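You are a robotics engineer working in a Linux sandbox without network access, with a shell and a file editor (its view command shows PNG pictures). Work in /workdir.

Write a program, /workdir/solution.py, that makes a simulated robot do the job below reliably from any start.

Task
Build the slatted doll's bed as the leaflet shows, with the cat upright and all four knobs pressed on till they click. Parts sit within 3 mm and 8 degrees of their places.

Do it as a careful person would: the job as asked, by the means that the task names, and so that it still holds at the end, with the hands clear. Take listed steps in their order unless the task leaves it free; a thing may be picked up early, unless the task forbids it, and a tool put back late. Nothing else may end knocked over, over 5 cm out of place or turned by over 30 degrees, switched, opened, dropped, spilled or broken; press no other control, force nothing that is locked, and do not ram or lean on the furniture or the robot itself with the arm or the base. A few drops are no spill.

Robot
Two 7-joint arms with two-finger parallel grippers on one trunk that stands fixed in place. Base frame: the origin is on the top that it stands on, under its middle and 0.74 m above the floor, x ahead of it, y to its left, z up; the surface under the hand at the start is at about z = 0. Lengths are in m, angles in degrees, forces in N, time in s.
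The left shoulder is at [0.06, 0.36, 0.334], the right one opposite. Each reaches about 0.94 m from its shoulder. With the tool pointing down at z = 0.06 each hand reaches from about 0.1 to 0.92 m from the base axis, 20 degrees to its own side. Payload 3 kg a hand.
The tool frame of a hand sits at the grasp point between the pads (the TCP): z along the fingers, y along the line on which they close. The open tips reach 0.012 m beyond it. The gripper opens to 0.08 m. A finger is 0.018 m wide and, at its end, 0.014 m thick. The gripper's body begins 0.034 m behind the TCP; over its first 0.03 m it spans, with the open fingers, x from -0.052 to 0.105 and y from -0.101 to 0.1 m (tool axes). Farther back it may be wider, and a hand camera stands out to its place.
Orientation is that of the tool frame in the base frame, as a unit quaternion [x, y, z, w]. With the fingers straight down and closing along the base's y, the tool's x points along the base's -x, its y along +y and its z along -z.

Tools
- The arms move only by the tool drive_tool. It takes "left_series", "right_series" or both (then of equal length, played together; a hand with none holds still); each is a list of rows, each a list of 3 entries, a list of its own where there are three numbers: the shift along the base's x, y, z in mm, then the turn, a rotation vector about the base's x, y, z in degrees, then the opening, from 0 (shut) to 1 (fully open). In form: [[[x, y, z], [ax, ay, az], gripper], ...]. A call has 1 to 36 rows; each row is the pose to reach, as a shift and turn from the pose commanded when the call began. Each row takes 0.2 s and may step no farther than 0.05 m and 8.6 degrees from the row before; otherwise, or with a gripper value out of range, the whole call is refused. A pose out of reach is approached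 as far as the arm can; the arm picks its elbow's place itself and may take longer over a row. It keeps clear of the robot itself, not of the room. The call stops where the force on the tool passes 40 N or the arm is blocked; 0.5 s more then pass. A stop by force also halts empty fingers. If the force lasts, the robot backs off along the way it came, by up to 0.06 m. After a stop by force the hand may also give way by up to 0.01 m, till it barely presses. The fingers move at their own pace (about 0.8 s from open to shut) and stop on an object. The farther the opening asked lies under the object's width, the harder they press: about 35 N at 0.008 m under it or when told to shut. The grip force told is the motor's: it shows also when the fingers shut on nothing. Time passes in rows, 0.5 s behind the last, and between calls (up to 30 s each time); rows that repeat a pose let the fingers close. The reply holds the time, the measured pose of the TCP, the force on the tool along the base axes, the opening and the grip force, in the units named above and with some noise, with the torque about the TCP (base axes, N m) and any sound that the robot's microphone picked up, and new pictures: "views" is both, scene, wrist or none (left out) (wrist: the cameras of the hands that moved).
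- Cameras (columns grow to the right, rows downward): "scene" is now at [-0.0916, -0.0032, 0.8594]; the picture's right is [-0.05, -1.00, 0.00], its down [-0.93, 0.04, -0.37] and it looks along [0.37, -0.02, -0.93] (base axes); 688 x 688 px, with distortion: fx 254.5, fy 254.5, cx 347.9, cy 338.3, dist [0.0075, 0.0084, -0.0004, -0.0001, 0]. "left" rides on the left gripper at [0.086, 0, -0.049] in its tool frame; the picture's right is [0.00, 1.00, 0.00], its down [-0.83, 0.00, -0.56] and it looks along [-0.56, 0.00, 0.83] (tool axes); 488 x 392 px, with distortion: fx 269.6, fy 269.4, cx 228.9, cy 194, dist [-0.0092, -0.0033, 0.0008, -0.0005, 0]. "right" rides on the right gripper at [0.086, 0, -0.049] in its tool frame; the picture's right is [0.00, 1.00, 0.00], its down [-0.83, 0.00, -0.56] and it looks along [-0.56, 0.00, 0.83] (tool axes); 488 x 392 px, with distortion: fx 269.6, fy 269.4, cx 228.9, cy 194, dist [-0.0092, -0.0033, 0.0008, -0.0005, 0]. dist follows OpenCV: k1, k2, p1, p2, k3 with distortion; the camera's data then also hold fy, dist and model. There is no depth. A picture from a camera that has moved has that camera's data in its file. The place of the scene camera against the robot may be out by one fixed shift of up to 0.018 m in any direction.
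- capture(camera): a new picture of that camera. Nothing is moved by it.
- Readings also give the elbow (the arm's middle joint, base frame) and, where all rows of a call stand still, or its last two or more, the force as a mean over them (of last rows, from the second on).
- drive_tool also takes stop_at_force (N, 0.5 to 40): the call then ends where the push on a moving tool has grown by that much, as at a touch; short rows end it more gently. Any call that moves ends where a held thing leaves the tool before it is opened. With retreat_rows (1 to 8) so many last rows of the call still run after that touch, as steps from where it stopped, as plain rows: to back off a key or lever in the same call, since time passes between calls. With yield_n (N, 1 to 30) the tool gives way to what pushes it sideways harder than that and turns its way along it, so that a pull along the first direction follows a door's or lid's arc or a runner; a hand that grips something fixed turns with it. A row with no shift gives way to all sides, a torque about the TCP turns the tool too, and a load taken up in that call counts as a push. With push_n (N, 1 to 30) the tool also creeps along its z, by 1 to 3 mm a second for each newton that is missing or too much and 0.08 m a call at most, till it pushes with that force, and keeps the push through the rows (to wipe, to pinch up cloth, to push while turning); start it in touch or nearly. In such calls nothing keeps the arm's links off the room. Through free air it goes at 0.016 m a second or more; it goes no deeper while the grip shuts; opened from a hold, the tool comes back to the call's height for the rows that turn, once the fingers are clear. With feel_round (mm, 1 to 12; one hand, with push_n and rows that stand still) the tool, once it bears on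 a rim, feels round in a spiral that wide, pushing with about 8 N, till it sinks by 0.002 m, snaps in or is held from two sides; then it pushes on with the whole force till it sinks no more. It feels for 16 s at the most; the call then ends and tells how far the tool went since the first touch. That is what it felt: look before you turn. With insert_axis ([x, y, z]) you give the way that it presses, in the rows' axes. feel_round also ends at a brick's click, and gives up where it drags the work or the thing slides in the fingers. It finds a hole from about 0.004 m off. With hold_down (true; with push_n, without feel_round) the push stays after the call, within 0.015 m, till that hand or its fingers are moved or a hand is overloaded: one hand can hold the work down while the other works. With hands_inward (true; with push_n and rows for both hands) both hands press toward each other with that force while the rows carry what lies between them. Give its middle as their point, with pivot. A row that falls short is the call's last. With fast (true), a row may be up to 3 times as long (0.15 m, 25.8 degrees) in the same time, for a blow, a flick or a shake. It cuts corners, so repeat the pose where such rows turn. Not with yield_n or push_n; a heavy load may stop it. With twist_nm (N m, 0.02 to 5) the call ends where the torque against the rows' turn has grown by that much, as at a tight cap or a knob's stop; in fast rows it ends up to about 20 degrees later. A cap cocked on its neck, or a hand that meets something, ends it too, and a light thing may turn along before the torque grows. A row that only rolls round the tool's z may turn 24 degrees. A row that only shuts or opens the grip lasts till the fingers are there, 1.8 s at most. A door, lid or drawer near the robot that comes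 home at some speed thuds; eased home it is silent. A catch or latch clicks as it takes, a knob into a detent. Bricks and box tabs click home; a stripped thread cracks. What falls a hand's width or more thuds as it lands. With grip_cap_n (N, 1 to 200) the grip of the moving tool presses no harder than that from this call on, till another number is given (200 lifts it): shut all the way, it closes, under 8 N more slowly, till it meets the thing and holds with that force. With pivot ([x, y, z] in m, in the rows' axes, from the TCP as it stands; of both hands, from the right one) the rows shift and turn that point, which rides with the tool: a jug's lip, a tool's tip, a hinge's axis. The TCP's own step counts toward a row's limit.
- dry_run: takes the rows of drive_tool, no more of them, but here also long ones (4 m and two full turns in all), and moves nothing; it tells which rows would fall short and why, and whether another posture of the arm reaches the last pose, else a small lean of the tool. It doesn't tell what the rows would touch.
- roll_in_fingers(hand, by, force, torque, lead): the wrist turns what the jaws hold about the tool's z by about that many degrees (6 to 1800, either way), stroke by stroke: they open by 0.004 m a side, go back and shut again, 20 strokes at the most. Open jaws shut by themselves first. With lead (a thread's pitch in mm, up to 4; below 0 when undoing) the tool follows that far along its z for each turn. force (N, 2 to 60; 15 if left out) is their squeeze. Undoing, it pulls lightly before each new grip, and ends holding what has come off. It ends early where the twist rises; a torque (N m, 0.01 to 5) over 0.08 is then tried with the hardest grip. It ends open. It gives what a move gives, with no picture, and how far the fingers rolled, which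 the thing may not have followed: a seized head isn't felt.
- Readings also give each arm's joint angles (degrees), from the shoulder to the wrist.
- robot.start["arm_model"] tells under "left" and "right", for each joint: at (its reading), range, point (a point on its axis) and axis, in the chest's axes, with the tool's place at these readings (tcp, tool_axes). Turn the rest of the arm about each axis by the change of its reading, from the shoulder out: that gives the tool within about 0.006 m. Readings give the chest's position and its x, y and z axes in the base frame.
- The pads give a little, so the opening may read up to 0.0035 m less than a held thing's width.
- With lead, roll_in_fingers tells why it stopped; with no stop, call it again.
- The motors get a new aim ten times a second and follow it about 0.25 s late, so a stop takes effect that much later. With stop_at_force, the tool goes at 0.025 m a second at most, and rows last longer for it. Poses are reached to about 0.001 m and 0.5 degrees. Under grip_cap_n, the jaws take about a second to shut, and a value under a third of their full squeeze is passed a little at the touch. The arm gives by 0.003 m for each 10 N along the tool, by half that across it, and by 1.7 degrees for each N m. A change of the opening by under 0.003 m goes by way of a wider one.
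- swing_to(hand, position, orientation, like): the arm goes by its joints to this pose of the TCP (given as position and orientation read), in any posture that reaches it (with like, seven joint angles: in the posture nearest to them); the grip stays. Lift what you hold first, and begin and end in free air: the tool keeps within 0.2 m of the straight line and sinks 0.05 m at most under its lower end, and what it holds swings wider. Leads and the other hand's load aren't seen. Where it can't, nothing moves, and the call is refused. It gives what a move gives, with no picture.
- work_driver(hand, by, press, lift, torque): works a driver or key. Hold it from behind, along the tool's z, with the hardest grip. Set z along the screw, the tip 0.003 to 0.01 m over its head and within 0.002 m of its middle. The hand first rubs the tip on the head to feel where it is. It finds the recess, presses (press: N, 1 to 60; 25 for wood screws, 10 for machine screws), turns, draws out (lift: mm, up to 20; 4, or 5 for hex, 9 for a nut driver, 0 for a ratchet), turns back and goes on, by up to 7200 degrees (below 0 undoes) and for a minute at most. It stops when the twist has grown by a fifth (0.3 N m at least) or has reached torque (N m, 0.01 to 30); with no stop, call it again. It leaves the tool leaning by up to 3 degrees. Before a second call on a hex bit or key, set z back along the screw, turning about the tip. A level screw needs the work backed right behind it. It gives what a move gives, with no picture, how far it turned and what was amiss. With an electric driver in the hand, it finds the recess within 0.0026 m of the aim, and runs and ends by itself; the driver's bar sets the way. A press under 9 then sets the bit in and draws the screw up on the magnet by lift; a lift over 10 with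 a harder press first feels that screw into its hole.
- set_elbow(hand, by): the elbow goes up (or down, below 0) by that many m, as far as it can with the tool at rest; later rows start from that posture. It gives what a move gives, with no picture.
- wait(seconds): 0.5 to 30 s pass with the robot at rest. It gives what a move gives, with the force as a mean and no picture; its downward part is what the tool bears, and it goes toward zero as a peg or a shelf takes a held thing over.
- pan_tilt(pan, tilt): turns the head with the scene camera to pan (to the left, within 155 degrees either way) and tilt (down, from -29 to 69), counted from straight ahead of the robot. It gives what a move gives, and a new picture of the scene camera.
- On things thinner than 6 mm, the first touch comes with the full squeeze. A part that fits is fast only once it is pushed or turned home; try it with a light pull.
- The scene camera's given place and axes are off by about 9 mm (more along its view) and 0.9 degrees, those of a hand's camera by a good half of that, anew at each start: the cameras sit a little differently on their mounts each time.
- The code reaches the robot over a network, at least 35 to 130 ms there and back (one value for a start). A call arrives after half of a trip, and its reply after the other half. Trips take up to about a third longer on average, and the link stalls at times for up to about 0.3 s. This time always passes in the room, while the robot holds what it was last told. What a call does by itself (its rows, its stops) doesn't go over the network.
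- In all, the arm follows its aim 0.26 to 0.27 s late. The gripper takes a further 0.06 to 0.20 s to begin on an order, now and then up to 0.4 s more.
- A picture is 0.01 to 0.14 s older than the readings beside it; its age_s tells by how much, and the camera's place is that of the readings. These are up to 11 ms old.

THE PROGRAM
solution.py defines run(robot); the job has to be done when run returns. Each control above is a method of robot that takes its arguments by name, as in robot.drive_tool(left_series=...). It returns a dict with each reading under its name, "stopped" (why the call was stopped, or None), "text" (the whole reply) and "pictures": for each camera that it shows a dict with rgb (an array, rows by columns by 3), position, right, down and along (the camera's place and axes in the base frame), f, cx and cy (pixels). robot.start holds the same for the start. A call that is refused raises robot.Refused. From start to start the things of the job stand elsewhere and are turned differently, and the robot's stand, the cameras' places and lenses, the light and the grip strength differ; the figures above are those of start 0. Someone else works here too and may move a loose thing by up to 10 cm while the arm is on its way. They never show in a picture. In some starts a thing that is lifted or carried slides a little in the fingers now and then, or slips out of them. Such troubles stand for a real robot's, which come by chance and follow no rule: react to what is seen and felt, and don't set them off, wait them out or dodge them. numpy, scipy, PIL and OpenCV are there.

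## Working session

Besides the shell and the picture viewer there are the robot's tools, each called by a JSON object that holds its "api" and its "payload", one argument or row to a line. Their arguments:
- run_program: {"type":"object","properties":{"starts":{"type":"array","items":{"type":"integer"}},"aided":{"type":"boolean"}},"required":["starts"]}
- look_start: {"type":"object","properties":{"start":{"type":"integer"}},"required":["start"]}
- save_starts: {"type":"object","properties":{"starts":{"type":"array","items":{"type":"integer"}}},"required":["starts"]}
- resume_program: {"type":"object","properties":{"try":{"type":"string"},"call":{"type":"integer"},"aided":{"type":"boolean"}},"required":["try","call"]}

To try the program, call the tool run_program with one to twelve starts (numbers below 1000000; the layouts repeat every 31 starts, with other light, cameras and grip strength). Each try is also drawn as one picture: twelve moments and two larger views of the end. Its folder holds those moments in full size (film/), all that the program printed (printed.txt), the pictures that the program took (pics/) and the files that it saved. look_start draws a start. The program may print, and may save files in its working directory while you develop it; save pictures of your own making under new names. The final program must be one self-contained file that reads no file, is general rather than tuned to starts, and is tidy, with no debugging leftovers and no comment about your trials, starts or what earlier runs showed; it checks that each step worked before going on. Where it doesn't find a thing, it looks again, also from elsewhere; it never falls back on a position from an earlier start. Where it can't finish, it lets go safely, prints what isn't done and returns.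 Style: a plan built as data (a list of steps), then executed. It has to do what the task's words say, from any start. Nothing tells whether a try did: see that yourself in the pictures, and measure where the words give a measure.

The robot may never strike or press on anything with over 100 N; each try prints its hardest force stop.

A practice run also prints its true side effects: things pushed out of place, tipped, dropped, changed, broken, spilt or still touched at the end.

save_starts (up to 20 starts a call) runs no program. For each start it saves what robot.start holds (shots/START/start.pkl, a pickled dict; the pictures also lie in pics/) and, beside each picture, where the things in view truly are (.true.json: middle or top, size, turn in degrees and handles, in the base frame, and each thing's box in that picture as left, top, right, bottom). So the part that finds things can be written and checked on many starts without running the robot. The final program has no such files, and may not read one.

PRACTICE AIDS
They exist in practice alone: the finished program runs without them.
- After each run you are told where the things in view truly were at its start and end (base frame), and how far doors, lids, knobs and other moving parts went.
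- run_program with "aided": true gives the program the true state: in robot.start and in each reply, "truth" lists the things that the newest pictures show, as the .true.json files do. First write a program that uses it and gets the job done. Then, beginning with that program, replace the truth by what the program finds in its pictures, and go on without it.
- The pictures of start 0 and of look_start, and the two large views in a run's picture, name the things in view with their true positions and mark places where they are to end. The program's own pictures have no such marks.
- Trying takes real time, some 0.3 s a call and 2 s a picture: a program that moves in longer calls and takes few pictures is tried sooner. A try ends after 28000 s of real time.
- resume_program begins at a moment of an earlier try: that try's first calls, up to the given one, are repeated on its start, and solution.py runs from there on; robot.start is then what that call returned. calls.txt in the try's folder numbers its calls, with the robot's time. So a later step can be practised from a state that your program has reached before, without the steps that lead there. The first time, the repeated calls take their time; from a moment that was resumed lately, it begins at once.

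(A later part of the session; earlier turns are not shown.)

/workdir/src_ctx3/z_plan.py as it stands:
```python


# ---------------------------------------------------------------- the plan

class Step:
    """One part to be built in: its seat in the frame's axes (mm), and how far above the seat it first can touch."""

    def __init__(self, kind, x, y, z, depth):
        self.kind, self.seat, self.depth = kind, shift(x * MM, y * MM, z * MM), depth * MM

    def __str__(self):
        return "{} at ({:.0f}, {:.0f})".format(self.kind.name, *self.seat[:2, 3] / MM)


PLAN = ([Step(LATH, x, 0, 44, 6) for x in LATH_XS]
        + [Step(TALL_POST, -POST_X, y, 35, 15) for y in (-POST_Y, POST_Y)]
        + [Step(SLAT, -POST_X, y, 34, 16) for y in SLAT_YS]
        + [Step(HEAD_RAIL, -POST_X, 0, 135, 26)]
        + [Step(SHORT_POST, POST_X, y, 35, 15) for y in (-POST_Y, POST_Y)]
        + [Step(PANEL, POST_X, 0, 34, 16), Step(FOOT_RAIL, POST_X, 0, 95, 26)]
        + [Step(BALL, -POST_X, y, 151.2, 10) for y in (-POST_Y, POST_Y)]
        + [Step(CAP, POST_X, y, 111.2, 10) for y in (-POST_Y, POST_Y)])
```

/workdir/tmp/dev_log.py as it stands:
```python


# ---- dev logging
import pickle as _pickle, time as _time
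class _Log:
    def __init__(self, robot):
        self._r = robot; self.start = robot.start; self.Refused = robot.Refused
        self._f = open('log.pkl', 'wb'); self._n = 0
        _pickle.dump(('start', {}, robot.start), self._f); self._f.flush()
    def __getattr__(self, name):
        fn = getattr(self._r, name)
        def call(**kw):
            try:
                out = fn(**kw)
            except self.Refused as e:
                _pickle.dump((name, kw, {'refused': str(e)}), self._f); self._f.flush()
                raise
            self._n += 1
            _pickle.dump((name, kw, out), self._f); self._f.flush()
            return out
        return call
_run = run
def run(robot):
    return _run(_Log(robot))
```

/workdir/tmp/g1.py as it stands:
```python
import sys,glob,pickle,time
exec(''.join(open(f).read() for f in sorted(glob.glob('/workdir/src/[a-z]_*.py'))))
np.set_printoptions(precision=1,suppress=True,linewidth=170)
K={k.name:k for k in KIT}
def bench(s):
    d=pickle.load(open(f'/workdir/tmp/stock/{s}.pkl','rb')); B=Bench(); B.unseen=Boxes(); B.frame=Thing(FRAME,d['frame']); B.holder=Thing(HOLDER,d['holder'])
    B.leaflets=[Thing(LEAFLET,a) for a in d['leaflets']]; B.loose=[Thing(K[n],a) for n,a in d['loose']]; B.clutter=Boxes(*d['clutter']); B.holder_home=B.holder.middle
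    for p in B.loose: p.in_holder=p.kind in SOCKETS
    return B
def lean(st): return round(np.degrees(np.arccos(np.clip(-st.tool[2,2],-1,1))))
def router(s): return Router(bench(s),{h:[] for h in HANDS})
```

```bash
cd /workdir && cat tmp/o1.txt | cut -c1-330; pgrep -af g3.py; sed -n '/def way_out/,$p' src/m_route.py
```

```text
9  | S:DRAG[holder [ 15. -26.] by slat r lean30 c13] l3c l9 r1 l2 l7 | r1 r1 | r1 r2 r4 r4 | r0 | r1 l2 | r10 | l8 | l0 r1 | l0 l1 t 43
11  | S:DRAG[holder [ 15. -26.] by slat r lean30 c12] r3 l0 l1 l3 DRAG[lath [-47.  17.] by lath l lean0 c10] r8c | r1 r3 | r1 r1 r4 l11 | r1 | r1 l1 | r9 | l0 | l0 l3 | l0 r0 t 89
7  | l3c r4 l3 l5 l14 | l2 r4 | r3 r5 l4 DRAG[frame [30.  0.] by lath r lean0 c4] r2 | r1 | r1 r3 | r4 | r0 | l0 r1 | r0 r2 t 51
8  | r2 l6 r7c r6c r4c | l1 l7/45,45 | r1 l4 l5 l6 | r1 | r0 PLUCK(w29)shor:l16/45,45 r0 | l14/45,45 | r5 | r0 l7/45,45 | r0 l1 t 36
    def way_out(self, step):
        """For a step that has no next move: a drag, or else a part taken up anyhow to be put in a better place."""
        bench, parts = self.bench, self.bench.parts(step.kind)
        if not any(best_stances([self.at_seat(hand, step, seat)], COST_LIMIT / 2)[1]
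                   for hand in HANDS for seat in bench.open_seats(step)):
            return self.best_drag([step], min(parts, key=lambda part: cost_of(self.pluck(part))), [bench.frame])
        move = min(map(self.pluck, parts), key=cost_of)
        for part in parts if cost_of(move) > COST_LIMIT / 2 else ():
            things = [bench.holder] if part.in_holder else [part, bench.holder]
            move = min(move, self.best_drag([step], part, things + [bench.frame]), key=cost_of)
        return move

    def next_move(self, step):
        """The next move for a step. Parts and seats that would be harder to get at later on come first."""
        parts, seats, full = self.bench.parts(step.kind), self.bench.open_seats(step), self.after([step])
        moves = [move for move in (self.straight(step, part, seats) for part in parts) if move]
        if len(seats) > 1 and moves:
            part = min(moves, key=lambda move: 1.2 * move.cost - cost_of(full.straight(step, move.part, seats))).part
            moves = [move for move in (self.straight(step, part, [seat]) for seat in seats) if move]
            moves = [min(moves, key=lambda move: move.cost - 0.8 * min(
                [COST_LIMIT] + [best_stances([full.at_seat(hand, step, move.seat)])[0] for hand in HANDS]))]
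        if not moves or moves[0].cost > COST_LIMIT / 2:
            for part in [move.part for move in moves] or parts:
                move = self.relay(step, part, self)
                moves += [Move(move.cost + 5, part, move.source, move.target, place=move.place)] if move else []
        return min(moves, key=cost_of, default=None)

    def onward(self, hand, held, width, step):
        """The move for a part that is in the hand: to a seat of this step, if there is one, or else to the table."""
        grips, moves = Grips(inverse(held.at), width, 0.0), []
        for seat in self.bench.open_seats(step) if step else ():
            cost, stances = best_stances([self.at_seat(hand, step, seat, grips)], COST_LIMIT)
            moves += [Move(cost, held, None, stances[0], seat)] if stances else []
        for place in () if moves else self.resting_places(held):
            rolls = [place.at @ held.kind.shape.rolled(cant) for cant in (0, -28, 28, -45, 45)]
            at = min(rolls, key=lambda at: round(abs((at @ grips.tools[0])[2, 1]), 1))
            release = Thing(held.kind, shift(z=-rest_height(held.kind, at)) @ at)
            cost, stances = best_stances([self.at_rest(hand, release, grips=grips)], COST_LIMIT)
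            moves += [Move(cost + len(moves) / 2, held, None, stances[0], place=place)] if stances else []
        return min(moves, key=cost_of, default=None)
```

```bash
cd /workdir && wc -l src/* && cat build.sh
```

```text
    95 src/a_head.py
    73 src/b_kin.py
   133 src/c_boxes.py
   197 src/d_shape.py
   207 src/e_view.py
   130 src/f_reach.py
   132 src/g_rig.py
    52 src/h_calibrate.py
   250 src/i_find.py
   156 src/j_bench.py
   186 src/k_grasp.py
   148 src/l_eyes.py
   232 src/m_route.py
   284 src/n_build.py
    41 src/z_plan.py
  2316 total
#!/bin/bash
# usage: build.sh exp FILE | dev [FILE] | final
cd /workdir
case $1 in
 exp) cat src/[a-y]_*.py $2 tmp/dev_log.py > solution.py;;
 dev) cat src/[a-z]_*.py $2 tmp/dev_log.py > solution.py;;
 final) cat src/[a-z]_*.py | grep -v '#DEV$' > solution.py;;
esac
python -m py_compile solution.py && wc -l solution.py
```

```bash
cd /workdir && cat src/n_build.py src/z_plan.py
```

```text
# ---------------------------------------------------------------- taking parts up and building them in

DOWNWARD = np.array([0.0, 0.0, -1.0])
SEATED_SPREAD = (0.0005, 0.001, 0.003, 0.03, 0.005, 0.005)
LEVEL_TOLERANCE = 0.0028
MOST_FAILURES = 8


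class Misplaced(Trouble):
    """Something near a point is not as it was last seen."""

    def __init__(self, words, point):
        super().__init__(words)
        self.point = point


def squared(at, grip):
    """A part's pose in the tool's axes after the pads have centred it and turned it square to them."""
    closing = at[:3, :3] @ grip[:3, 1]
    pad = apply(at @ grip, PAD_MIDDLE)
    square = Rotation.align_vectors([(0, 1, 0)], [closing])[0].as_matrix()
    return shift(pad[0], 0, pad[2]) @ pose(axes=square) @ shift(*-pad) @ at


class Builder(Mover):
    """Carries out the moves that the router plans."""

    def __init__(self, robot):
        super().__init__(robot)
        self.banned, self.active = {hand: [] for hand in HANDS}, HANDS[0]

    def go_above(self, stance):
        self.park(OTHER[stance.hand])
        try:
            self.travel(stance.hand, stance.above, shift(z=stance.rise) @ stance.tool)
        except Dropped:
            raise
        except Trouble:
            self.banned[stance.hand].append(stance.tool)
            raise

    def locate(self, view, part):
        """Fixes a part's pose from one picture, and tells whether that shows it well enough."""
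        blockers = self.bench.known(part)
        at, score = part.followed([view], blockers, 0.005)
        painted, shown = paint_share([view], part.kind, at, blockers)
        note(" seen %.2f p%.2f s%.1f" % (score, painted, shown), (at - part.at)[:2, 3].round(4) / MM, end="")  #DEV
        if score < 0.36 and shown > 0.35 and (painted < 0.5 or score < 0.2):
            self.bench.loose.remove(part)
            raise Misplaced(f"a {part.kind.name} is not where it was", part.middle)
        part.at = at if score >= 0.36 else part.at
        return score >= 0.36

    def aim_at(self, part, stance):
        """Looks at a part from the side and from above, and gives the tool's pose for gripping it."""
        hand, closing = stance.hand, stance.tool[:3, 1]
        across, hold = unit(np.cross(closing, UP)), inverse(part.at) @ stance.tool
        azimuth = np.degrees(np.arctan2(closing[1], closing[0]))
        side = self.look(hand, part.middle, 0.11 + 0.7 * part.kind.shape.radius, (azimuth, azimuth + 180), 30.0)
        is_sided = side and self.locate(side, part)
        from_side = part.at
        self.go_above(stance)
        self.locate(self.rig.view(hand), part)
        doubt = across @ (from_side - part.at)[:3, 3]
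        if is_sided and abs(doubt) < 0.004:
            part.at = shift(*across * doubt) @ part.at
        return part.at @ hold

    def take(self, part, stance):
        """Grips a part and lifts it."""
        rig, hand, alike = self.rig, stance.hand, inverse(part.at) @ stance.at
        if not 0 <= rig.jaws[hand] - stance.opening < 0.001:
            rig.set_jaws(hand, stance.opening)
        tool = self.aim_at(part, stance)
        rig.place_tool(hand, shift(z=stance.rise) @ tool)
        try:
            stopped = rig.slide(hand, tool[:3, 3] - rig.tool(hand)[:3, 3], 0.005, stop_at_force=8)
            if apart(rig.tool(hand), tool)[0] > 0.003:
                self.banned[hand].append(tool)
                raise Misplaced(f"the hand did not get down to a {part.kind.name} ({stopped})", part.middle)
            rig.set_jaws(hand, 0)
            note(" w%.1f" % ((rig.width(hand) - stance.width) / MM), stopped or "", end="")  #DEV
            if not -0.0036 < rig.width(hand) - stance.width < stance.excess + 0.002:
                raise Misplaced(f"the fingers did not close on a {part.kind.name}", part.middle)
            in_hand = squared(inverse(rig.tool(hand)) @ part.at @ alike, stance.grip)
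            if part.in_holder:
                self.draw_out(hand, tool)
        except Misplaced:
            rig.set_jaws(hand, stance.opening)
            rig.slide(hand, (0, 0, tool[2, 3] + stance.rise - rig.tool(hand)[2, 3]))
            raise
        self.bench.loose.remove(part)
        self.held[hand], rig.holding[hand] = Thing(part.kind, in_hand), rig.width(hand)
        self.held[hand].is_askew = rig.width(hand) > stance.width + 0.0005
        rig.view(hand)  #DEV
        rig.slide(hand, (0, 0, tool[2, 3] + stance.rise - rig.tool(hand)[2, 3]))

    def draw_out(self, hand, tool):
        """Draws a part out of its socket, unless the holder comes along."""
        rig = self.rig
        rig.rows(hand, np.outer(np.minimum(np.arange(1, 11), 6), (0, 0, 0.0026)))
        note(" Fz", rig.force(hand)[2], end="")  #DEV
        if rig.force(hand)[2] < -2.2:
            rig.slide(hand, (0, 0, tool[2, 3] - rig.tool(hand)[2, 3]), 0.002, stop_at_force=8)
            raise Misplaced("a part sticks in the holder", self.bench.holder.middle)

    def sight(self, hand):
        """Measures the frame from where the hand hovers over it."""
        bench, view = self.bench, self.rig.view(hand)
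        at, score = track_frame([view], bench.frame.at, bench.known(bench.frame) + self.load(hand).moved(view.tool))
        note(" | frame %.2f" % score, ((at - bench.frame.at)[:2, 3] / MM).round(1), round(apart(at, bench.frame.at)[1], 2), end="")  #DEV
        if score < 0.55:
            raise Misplaced("the frame is not where it was", bench.frame.middle)
        bench.frame.at = at

    def insert(self, hand, step, turned):
        """Lowers the held part into its seat, feeling for the way in where it lands beside it. Gives the height
        at which it stays, which reads too high if it has slid in the fingers; from too high it is lifted again."""
        rig, held = self.rig, self.held[hand]
        self.sight(hand)
        seat = self.bench.frame.at @ turned

        def height():
            return 0.0 if rig.has_clicked() else (rig.tool(hand) @ held.at)[2, 3] - seat[2, 3]

        rig.sounds.clear()
        rig.place_tool(hand, shift(z=step.depth + 0.008) @ seat @ inverse(held.at))
        rig.slide(hand, DOWNWARD * (height() + 0.002), 0.001, stop_at_force=4)
        note(" >", ((rig.tool(hand) @ held.at - seat)[:3, 3] / MM).round(1), end="")  #DEV
        for reach, limit in ((3, step.sure), (5, step.safe)):
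            if height() > limit:
                t = rig.reading["t"]  #DEV
                rig.rows(hand, np.zeros((3, 3)), push_n=4, feel_round=reach, insert_axis=DOWNWARD.tolist())
                note(" feel", round(rig.reading["t"] - t), ((rig.tool(hand) @ held.at - seat)[:3, 3] / MM).round(1), end="")  #DEV
        for force in (8, 14, 20) if step.clicks else ():
            if not rig.has_clicked() and height() < step.safe:
                rig.slide(hand, DOWNWARD * 0.008, 0.001, stop_at_force=force)
                note(" press", force, ((rig.tool(hand) @ held.at - seat)[:3, 3] / MM).round(1), end="")  #DEV
        note("", rig.sounds or "", end="")  #DEV
        left = height()
        if left > step.safe:
            rig.slide(hand, (0, 0, max(step.depth + HOVER - left, HOVER)), 0.004)
        return left

    def let_go(self, stance, at):
        """Opens the jaws on a part that rests at a pose, and draws the hand up clear of it."""
        rig, hand = self.rig, stance.hand
        top = apply(at, self.held[hand].kind.shape.corners)[:, 2].max()
        self.held[hand] = None
        rig.set_jaws(hand, stance.opening)
        rig.slide(hand, (0, 0, max(0.02, top + 0.032 - rig.tool(hand)[2, 3])))

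    def set_down(self, stance):
        """Lowers the held part till it touches the table."""
        rig, hand = self.rig, stance.hand
        held = self.held[hand]
        self.go_above(stance)
        rig.slide(hand, DOWNWARD * (stance.rise - 0.012))
        rig.slide(hand, DOWNWARD * 0.018, 0.001, stop_at_force=3)
        note(" down", ((rig.tool(hand) @ held.at - stance.at)[:3, 3] / MM).round(1), end="")  #DEV
        self.let_go(stance, stance.at)
        self.bench.loose.append(Thing(held.kind, stance.at))

    def deliver(self, move, step):
        """Takes the held part to where a move ends. One that won't go into its seat is put down, to be taken anew."""
        bench, stance = self.bench, move.target
        hand = stance.hand
        if move.seat is None:
            return self.set_down(stance)
        turned = inverse(bench.frame.at) @ stance.at
        self.go_above(stance)
        height = self.insert(hand, step, turned)
        if height > step.safe:
            height = self.insert(hand, step, turned)
        if height > step.safe:
            self.held[hand].is_askew = True
            raise Trouble(f"a {step.kind.name} would not go in")
        self.let_go(stance, bench.frame.at @ turned)
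        if step.clicks and not self.rig.has_clicked():
            bench.loose.append(Thing(step.kind, bench.frame.at @ turned))
            raise Misplaced(f"a {step.kind.name} has not clicked on", bench.loose[-1].middle)
        bench.built.append(Thing(step.kind, move.seat))
        if height > step.sure or not bench.open_seats(step):
            self.check(step)

    def advance(self, steps):
        """Makes one move for the first of the steps that are left."""
        router, step, hand = Router(self.bench, self.banned), steps[0], self.active
        held = self.held[hand]
        if held:
            move = router.onward(hand, held, self.rig.width(hand), step if held.kind is step.kind and not held.is_askew else None)
        elif not self.bench.parts(step.kind):
            raise Misplaced(f"a {step.kind.name} is nowhere to be seen", self.bench.frame.middle)
        else:
            move = router.rescue(steps) or router.next_move(step)
        if move is None:
            self.banned = {hand: [] for hand in HANDS}
            raise Trouble(f"no hand can bring a {step.kind.name} to its seat")
        note("\n" + move.part.kind.name, "rest" if move.seat is None else (move.seat[:2, 3] / MM).round(), move.target.hand[0], round(self.rig.reading["t"]), "c%.1f" % move.cost, end="")  #DEV
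        if not held:
            self.active = move.source.hand
            self.take(move.part, move.source)
        if move.seat is None or not self.held[self.active].is_askew:
            self.deliver(move, step)

    def fit_at_seat(self, views, part, spread):
        """A built part's pose in these pictures, how sure that is, and how far its corners are off their level."""
        shape, seat, blockers = part.kind.shape, self.bench.frame.at @ part.at, self.bench.known(part)
        upright = pose(apply(seat, shape.middle), seat[:3, [1, 2, 0]])
        at, score = max((follow_freely(views, part.kind, start, blockers, spread) for start in
                         (seat, search(views, shape, seat, blockers, 0.008, 3.0, plane=upright)[0])), key=lambda found: found[1])
        note(" | %.2f" % score, (apply(inverse(seat) @ at, shape.middle) / MM - shape.middle / MM).round(1), "%.1f" % (np.abs(apply(at - seat, shape.corners)[:, 2]).max() / MM), end="")  #DEV
        return at, score, np.abs(apply(at - seat, shape.corners)[:, 2]).max()

    def check(self, step):
        """Looks whether a step's parts sit in their seats. One that doesn't counts as loose again, or as lacking."""
        bench, views = self.bench, []
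        doubtful = [part for part in bench.built if part.kind is step.kind]
        for aside in (0, 50, -50):
            sides = [(yaw_of(bench.frame.at) + aside, yaw_of(bench.frame.at) + aside + 180)]
            middles = [apply(bench.frame.at, part.middle) for part in doubtful]
            for view in self.look_round(self.active, np.mean(middles, 0), 0.2, sides, 45.0) if doubtful else ():
                at, score = track_frame([view], bench.frame.at, bench.known(bench.frame))
                note("\n CHECK frame %.2f" % score, end="")  #DEV
                bench.frame.at = at if score > 0.55 else bench.frame.at
                fits = [self.fit_at_seat([view], part, SEATED_SPREAD) for part in doubtful]
                doubtful = [part for part, (_, score, off) in zip(doubtful, fits) if score < 0.5 or off > LEVEL_TOLERANCE]
                views.append(view)
        for part in doubtful if len(views) > 1 else ():
            at, score, off = self.fit_at_seat(views, part, FREE_SPREAD)
            painted, shown = paint_share(views, part.kind, bench.frame.at @ part.at, bench.known(part))
            note(" ALL painted %.2f" % painted, end="")  #DEV
            if score > LIKELY and off > LEVEL_TOLERANCE + step.clicks * 0.002:
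                bench.built.remove(part)
                bench.loose.append(Thing(part.kind, at))
            elif score <= LIKELY and painted < 0.5 < shown:
                bench.built.remove(part)
        if any(part not in bench.built for part in doubtful):
            raise Misplaced(f"a {step.kind.name} is not in its seat", bench.frame.middle)

    def carry_out(self, steps):
        """Does the first of the steps that are left, trying again after whatever goes wrong on the way."""
        rig, failures = self.rig, 0
        while self.bench.open_seats(steps[0]):
            try:
                self.advance(steps)
            except Trouble as trouble:
                note("\n !", repr(trouble), rig.reading["t"], rig.tool(self.active)[:3, 3].round(3))  #DEV
                failures += 1
                if failures > MOST_FAILURES:
                    raise
                self.recover(trouble)

    def recover(self, trouble):
        """Finds out how things stand after a trouble."""
        hand = self.active
        if isinstance(trouble, Dropped):
            self.held[hand] = None
            self.rig.set_jaws(hand, 0.04)
            self.review(hand, self.rig.tool(hand)[:3, 3])
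        elif isinstance(trouble, Misplaced):
            try:
                self.review(hand, trouble.point)
            except Dropped as drop:
                self.recover(drop)

    def stand_clear(self):
        """Puts down what is still held, and takes both hands away from the work."""
        rig, hand = self.rig, self.active
        with contextlib.suppress(Trouble):
            move = self.held[hand] and Router(self.bench, self.banned).onward(hand, self.held[hand], rig.width(hand), None)
            if move:
                self.set_down(move.target)
        with contextlib.suppress(Trouble):
            if rig.holding[hand]:
                rig.slide(hand, DOWNWARD * rig.tool(hand)[2, 3], 0.004, stop_at_force=3)
                rig.set_jaws(hand, rig.width(hand) + 0.012)
                rig.slide(hand, (0, 0, 0.06))
        self.held[hand] = None
        for hand in (hand, OTHER[hand]):
            with contextlib.suppress(Trouble):
                self.park(hand)


# ---------------------------------------------------------------- the plan

class Step:
    """A step of the leaflet: parts of one kind and their seats in the frame's axes. Heights above the seat: at which
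    a part can first touch, under which it is safe to let go, and under which it surely is in. All are given in mm."""

    def __init__(self, name, kind, xs, ys, z, heights, clicks=False):
        self.name, self.kind, self.clicks = name, kind, clicks
        self.depth, self.safe, self.sure = np.multiply(heights, MM)
        self.seats = [shift(x * MM, y * MM, z * MM) for x in xs for y in ys]


HEAD, FOOT, MIDDLE, SIDES = [-POST_X], [POST_X], [0], [-POST_Y, POST_Y]
PLAN = [
    Step("lay the laths in the frame", LATH, LATH_XS, MIDDLE, 44, (6, 12, 0.7)),
    Step("stand the tall posts at the head", TALL_POST, HEAD, SIDES, 35, (15, 11, 6)),
    Step("stand the slats between them", SLAT, HEAD, SLAT_YS, 34, (16, 11, 6)),
    Step("put the head rail on", HEAD_RAIL, HEAD, MIDDLE, 135, (26, 14, 1)),
    Step("stand the short posts at the foot", SHORT_POST, FOOT, SIDES, 35, (15, 11, 6)),
    Step("stand the cat panel between them", PANEL, FOOT, MIDDLE, 34, (16, 11, 3)),
    Step("put the foot rail on", FOOT_RAIL, FOOT, MIDDLE, 95, (26, 14, 1)),
    Step("press the ball knobs on at the head", BALL, HEAD, SIDES, 151.2, (10, 7.5, 6.5), clicks=True),
    Step("press the flat knobs on at the foot", CAP, FOOT, SIDES, 111.2, (10, 7.5, 6.5), clicks=True),
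]


def run(robot):
    builder = Builder(robot)
    try:
        builder.survey()
        dump(builder)  #DEV
        for number in range(len(PLAN)):
            builder.carry_out(PLAN[number:])
    except Trouble as trouble:
        print(f"Stopped: {trouble}.")
    finally:
        builder.stand_clear()
    left = [step.name for step in PLAN if builder.bench.open_seats(step)]
    print("Not done: " + "; ".join(left) + "." if left else "The bed is built.")
```

```bash
cd /workdir && cat src/m_route.py
```

```text
# ---------------------------------------------------------------- which part goes where next, and by which hand

HOVER = 0.014
AT_REST, IN_SEAT = 0.004, 0.0015
COST_LIMIT = 40.0
CANTS = (0, -4, 4, -8, 8)
DRAGS = {FRAME: (0.03, 0.06, 0.1, 0.15), HOLDER: (0.02, 0.03, 0.041)}
PART_DRAGS = (0.012, 0.025, 0.05, 0.08, 0.12, 0.17)
HOLDER_LEEWAY = 0.042


class Move:
    """A part's way in one hand: from a stance at it to a stance at a seat, or at a resting place on the table.
    Without a target it is only taken up, and where it goes is planned afterwards."""

    def __init__(self, cost, part, source, target=None, seat=None, place=None):
        self.cost, self.part, self.source, self.target, self.seat, self.place = cost, part, source, target, seat, place


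class Drag:
    """A thing's slide over the table: by a grip on a part that is stuck in it, or with the fingertips on its top."""

    def __init__(self, cost, thing, offset, handle, stance):
        self.cost, self.thing, self.offset, self.handle, self.stance = cost, thing, offset, handle, stance


def cost_of(move):
    return move.cost if move else COST_LIMIT + 20


class Router:
    """Plans moves on the bench as it is at one moment, each for one arm while the other is parked."""

    def __init__(self, bench, banned):
        self.bench, self.banned, self.sites = bench, banned, {}

    def after(self, steps, *kept):
        """The router for the bench as it will be once these steps are done, but for some parts kept loose."""
        bench, kinds = copy.copy(self.bench), [step.kind for step in steps]
        bench.built = bench.built + [Thing(step.kind, seat) for step in steps for seat in self.bench.open_seats(step)]
        bench.loose = [part for part in bench.loose if part.kind not in kinds or part in kept]
        return Router(bench, self.banned)

    def site(self, key, hand, kind, at, rise, ease, left_out, grips, cants=(0,)):
        if (key, hand, grips) not in self.sites:
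            arm = Arm(hand, self.bench.obstacles(*left_out), parked_boxes(OTHER[hand]))
            self.sites[key, hand, grips] = Site(arm, kind, at, grips or grips_of(kind), rise, ease, self.banned[hand], cants)
        return self.sites[key, hand, grips]

    def at_rest(self, hand, part, *left_out, grips=None):
        can_roll = (part in self.bench.loose and grips is None and part.kind.alike < ROUND and part.kind is not PANEL
                    and abs(part.at[2, part.kind.shape.long_axis]) < 0.9)
        return self.site(part, hand, part.kind, part.at, 0.04, AT_REST, (part,) + left_out, grips, CANTS if can_roll else (0,))

    def at_seat(self, hand, step, seat, grips=None):
        there = [part for part in self.bench.built if part.at is seat]
        return self.site(id(seat), hand, step.kind, self.bench.frame.at @ seat, step.depth + HOVER, IN_SEAT, there, grips)

    def can_take(self, part):
        return any(best_stances([self.at_rest(hand, part)], COST_LIMIT / 2)[1] for hand in HANDS)

    def straight(self, step, part, seats, *left_out):
        """The cheapest move that takes a part straight to one of these seats, or None."""
        best = None
        for hand, seat in itertools.product(HANDS, seats):
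            cost, stances = best_stances([self.at_rest(hand, part, *left_out), self.at_seat(hand, step, seat)],
                                         min(COST_LIMIT, cost_of(best)))
            best = Move(cost, part, *stances, seat) if stances else best
        return best

    def resting_places(self, part, most=10):
        """Poses on the table that have much room round them and lie well for both arms, the best first."""
        kind, found = part.kind, []
        grid = np.array([shift(x, y) for x in np.arange(0.14, 0.58, 0.025) for y in np.arange(-0.6, 0.75, 0.025)])
        around = self.bench.obstacles(part) + MAST + PEDESTALS
        tall = around[around.where[:, 2, 3] + around.half[:, 2] > 0.035].grown(0.025)
        for (number, rest), yaw in itertools.product(enumerate(kind.rests), range(0, 360, 45)):
            if yaw < 360 / kind.alike or abs(rest[2, 2]) < 0.9:
                poses = grid @ turn("z", yaw) @ shift(*-apply(rest, kind.shape.middle)[:2]) @ rest
                room = gaps(kind.shape.boxes.moved(poses), around + tall, 0.05).reshape(len(poses), -1).min(1)
                costs = np.linalg.norm(grid[:, :2, 3] - [0.36, 0], axis=1) - 10 * room + 0.25 * number
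                found += list(zip(costs[room > 0.015], poses[room > 0.015]))
        kept = []
        for _, at in sorted(found, key=lambda item: item[0]):
            if all(distance > 0.1 or angle > 30 for distance, angle in (apart(at, other) for other in kept)):
                kept.append(at)
                if len(kept) == most * len(kind.rests):
                    break
        return [Thing(kind, at) for at in kept]

    def relay(self, step, part, later):
        """The cheapest move of a part to a resting place from which, by that later router, it gets to a seat."""
        hands = [hand for hand in HANDS if best_stances([self.at_rest(hand, part)], COST_LIMIT)[1]]
        moves = []
        for place in self.resting_places(part) if hands else ():
            for hand in hands:
                cost, stances = best_stances([self.at_rest(hand, part), self.at_rest(hand, place, part)], COST_LIMIT)
                onward = stances and later.straight(step, place, self.bench.open_seats(step), part)
                moves += [Move(cost + onward.cost, part, *stances, place=place)] if onward else []
            if len(moves) >= 4:
                break
        return min(moves, key=cost_of, default=None)

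    def pluck(self, part):
        """The cheapest move that gets a part up from where it is at all, or None."""
        found = [best_stances([self.at_rest(hand, part, grips=rough_grips_of(part.kind))], COST_LIMIT) for hand in HANDS]
        return min((Move(cost, part, *stances) for cost, stances in found if stances), key=cost_of, default=None)

    def prospect(self, step, part):
        """What it would cost to get a part into one of a step's seats, straight or by way of the table."""
        seats = self.bench.open_seats(step)
        taking, seating = (min(best_stances([site], COST_LIMIT)[0] for site in sites) for sites in (
            [self.at_rest(hand, part) for hand in HANDS], [self.at_seat(hand, step, seat) for hand in HANDS for seat in seats]))
        if taking + seating > COST_LIMIT:
            return np.inf
        return min(cost_of(self.straight(step, part, seats)), taking + seating + (25 if part.kind is PANEL else 10))

    def handles(self, thing):
        """What a thing can be dragged by, as (cost, part, stance), the cheapest first."""
        bench, found = self.bench, []
        for hand in HANDS:
            if thing is bench.frame:
                sites = [(part, self.site(part, hand, LATH, thing.at @ part.at, 0.04, IN_SEAT, [part], None))
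                         for part in bench.built if part.kind is LATH]
            elif thing is bench.holder:
                sites = [(part, self.at_rest(hand, part)) for part in bench.loose if part.in_holder and part.kind is not PANEL]
            else:
                sites = [(thing, self.at_rest(hand, thing, grips=press_grips(thing)))] if thing.middle[2] < 0.012 else []
            for part, site in sites:
                cost, stances = best_stances([site], COST_LIMIT / 2)
                found += [(cost + 3 * (part.kind is SLAT), part, stances[0])] if stances else []
        return sorted(found, key=lambda item: item[0])

    def drags(self, thing):
        """The drags of a thing, the shortest first, on which it and the arm keep clear of all else."""
        bench, handles = self.bench, self.handles(thing)
        riders = bench.riders(thing)
        others, load = bench.obstacles(*riders), bench.known(*(other for other in bench.things() if other not in riders))
        around = others + MAST + PEDESTALS
        least = min(gaps(load, around).min() - 0.001, 0.004)
        for distance, angle in itertools.product(DRAGS.get(thing.kind, PART_DRAGS) if handles else (), range(0, 360, 20)):
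            offset = apply(turn("z", angle), (distance, 0, 0))
            way = np.array([shift(*offset * share) for share in np.linspace(0, 1, int(distance / 0.01) + 2)])
            is_too_far = thing.kind is HOLDER and np.linalg.norm(thing.middle + offset - bench.holder_home) > HOLDER_LEEWAY
            if is_too_far or gaps(load.moved(way), around).min() < least:
                continue
            options = []
            for cost, handle, stance in handles:
                arm = Arm(stance.hand, others, parked_boxes(OTHER[stance.hand]), stance.opening)
                things, body = arm.hand_room(way @ stance.tool)
                joints = arm.posture(stance.tool, stance.above, 40.0)[0]
                if (things.min() > min(things[0] - 0.001, 0.004) and body.min() > min(body[0] - 0.001, BODY_MARGIN)
                        and joints is not None and arm.column(stance.tool, joints, offset)):
                    lever = stance.tool[:3, 3] - thing.middle
                    cost += abs(np.cross(lever, unit(offset))[2]) / 0.01 + 2 * abs(stance.tool[:3, 0] @ unit(offset))
                    options.append(Drag(cost, thing, offset, handle, stance))
            if options:
                yield min(options, key=cost_of)

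    def best_drag(self, steps, part, things):
        """The drag of one of these things that best opens a part's way into a seat of the last of the steps."""
        now, best = self.after(steps[:-1], part).prospect(steps[-1], part), None
        for drag in itertools.chain(*(self.drags(thing) for thing in things if thing)):
            bench = self.bench.slid(drag.thing, drag.offset)
            there = bench.loose[self.bench.loose.index(part)]
            then = Router(bench, self.banned).after(steps[:-1], there).prospect(steps[-1], there)
            drag.cost = then + drag.cost / 4 + 30 * np.linalg.norm(drag.offset)
            best = drag if then < now - 5 and drag.cost < cost_of(best) else best
            if cost_of(best) < 12:
                break
        return best

    def rescue(self, steps):
        """A move or a drag for the sake of a part for a later one of these steps, which would be shut in by then."""
        bench = self.bench
        for number, step in list(enumerate(steps))[1:]:
            for part in (part for part in bench.parts(step.kind) if not part.is_free):
                later, move = self.after(steps[:number]), None
                if part.kind is PANEL and part.in_holder:
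                    if later.prospect(step, part) > COST_LIMIT / 2:
                        move = self.best_drag(steps[:number + 1], part, [bench.holder])
                elif gaps(part.boxes, bench.frame.boxes, 0.2).min() < 0.13 and not later.can_take(part):
                    move = self.relay(step, part, later)
                    if not move:
                        continue
                if move:
                    return move
                part.is_free = True
        return None

    def way_out(self, step):
        """For a step that has no next move: a drag, or else a part taken up anyhow to be put in a better place."""
        bench, parts = self.bench, self.bench.parts(step.kind)
        if not any(best_stances([self.at_seat(hand, step, seat)], COST_LIMIT / 2)[1]
                   for hand in HANDS for seat in bench.open_seats(step)):
            return self.best_drag([step], min(parts, key=lambda part: cost_of(self.pluck(part))), [bench.frame])
        move = min(map(self.pluck, parts), key=cost_of)
        for part in parts if cost_of(move) > COST_LIMIT / 2 else ():
            things = [bench.holder] if part.in_holder else [part, bench.holder]
            move = min(move, self.best_drag([step], part, things + [bench.frame]), key=cost_of)
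        return move

    def next_move(self, step):
        """The next move for a step. Parts and seats that would be harder to get at later on come first."""
        parts, seats, full = self.bench.parts(step.kind), self.bench.open_seats(step), self.after([step])
        moves = [move for move in (self.straight(step, part, seats) for part in parts) if move]
        if len(seats) > 1 and moves:
            part = min(moves, key=lambda move: 1.2 * move.cost - cost_of(full.straight(step, move.part, seats))).part
            moves = [move for move in (self.straight(step, part, [seat]) for seat in seats) if move]
            moves = [min(moves, key=lambda move: move.cost - 0.8 * min(
                [COST_LIMIT] + [best_stances([full.at_seat(hand, step, move.seat)])[0] for hand in HANDS]))]
        if not moves or moves[0].cost > COST_LIMIT / 2:
            for part in [move.part for move in moves] or parts:
                move = self.relay(step, part, self)
                moves += [Move(move.cost + 5, part, move.source, move.target, place=move.place)] if move else []
        return min(moves, key=cost_of, default=None)

    def onward(self, hand, held, width, step):
        """The move for a part that is in the hand: to a seat of this step, if there is one, or else to the table."""
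        grips, moves = Grips(inverse(held.at), width, 0.0), []
        for seat in self.bench.open_seats(step) if step else ():
            cost, stances = best_stances([self.at_seat(hand, step, seat, grips)], COST_LIMIT)
            moves += [Move(cost, held, None, stances[0], seat)] if stances else []
        for place in () if moves else self.resting_places(held):
            rolls = [place.at @ held.kind.shape.rolled(cant) for cant in (0, -28, 28, -45, 45)]
            at = min(rolls, key=lambda at: round(abs((at @ grips.tools[0])[2, 1]), 1))
            release = Thing(held.kind, shift(z=-rest_height(held.kind, at)) @ at)
            cost, stances = best_stances([self.at_rest(hand, release, grips=grips)], COST_LIMIT)
            moves += [Move(cost + len(moves) / 2, held, None, stances[0], place=place)] if stances else []
        return min(moves, key=cost_of, default=None)
```

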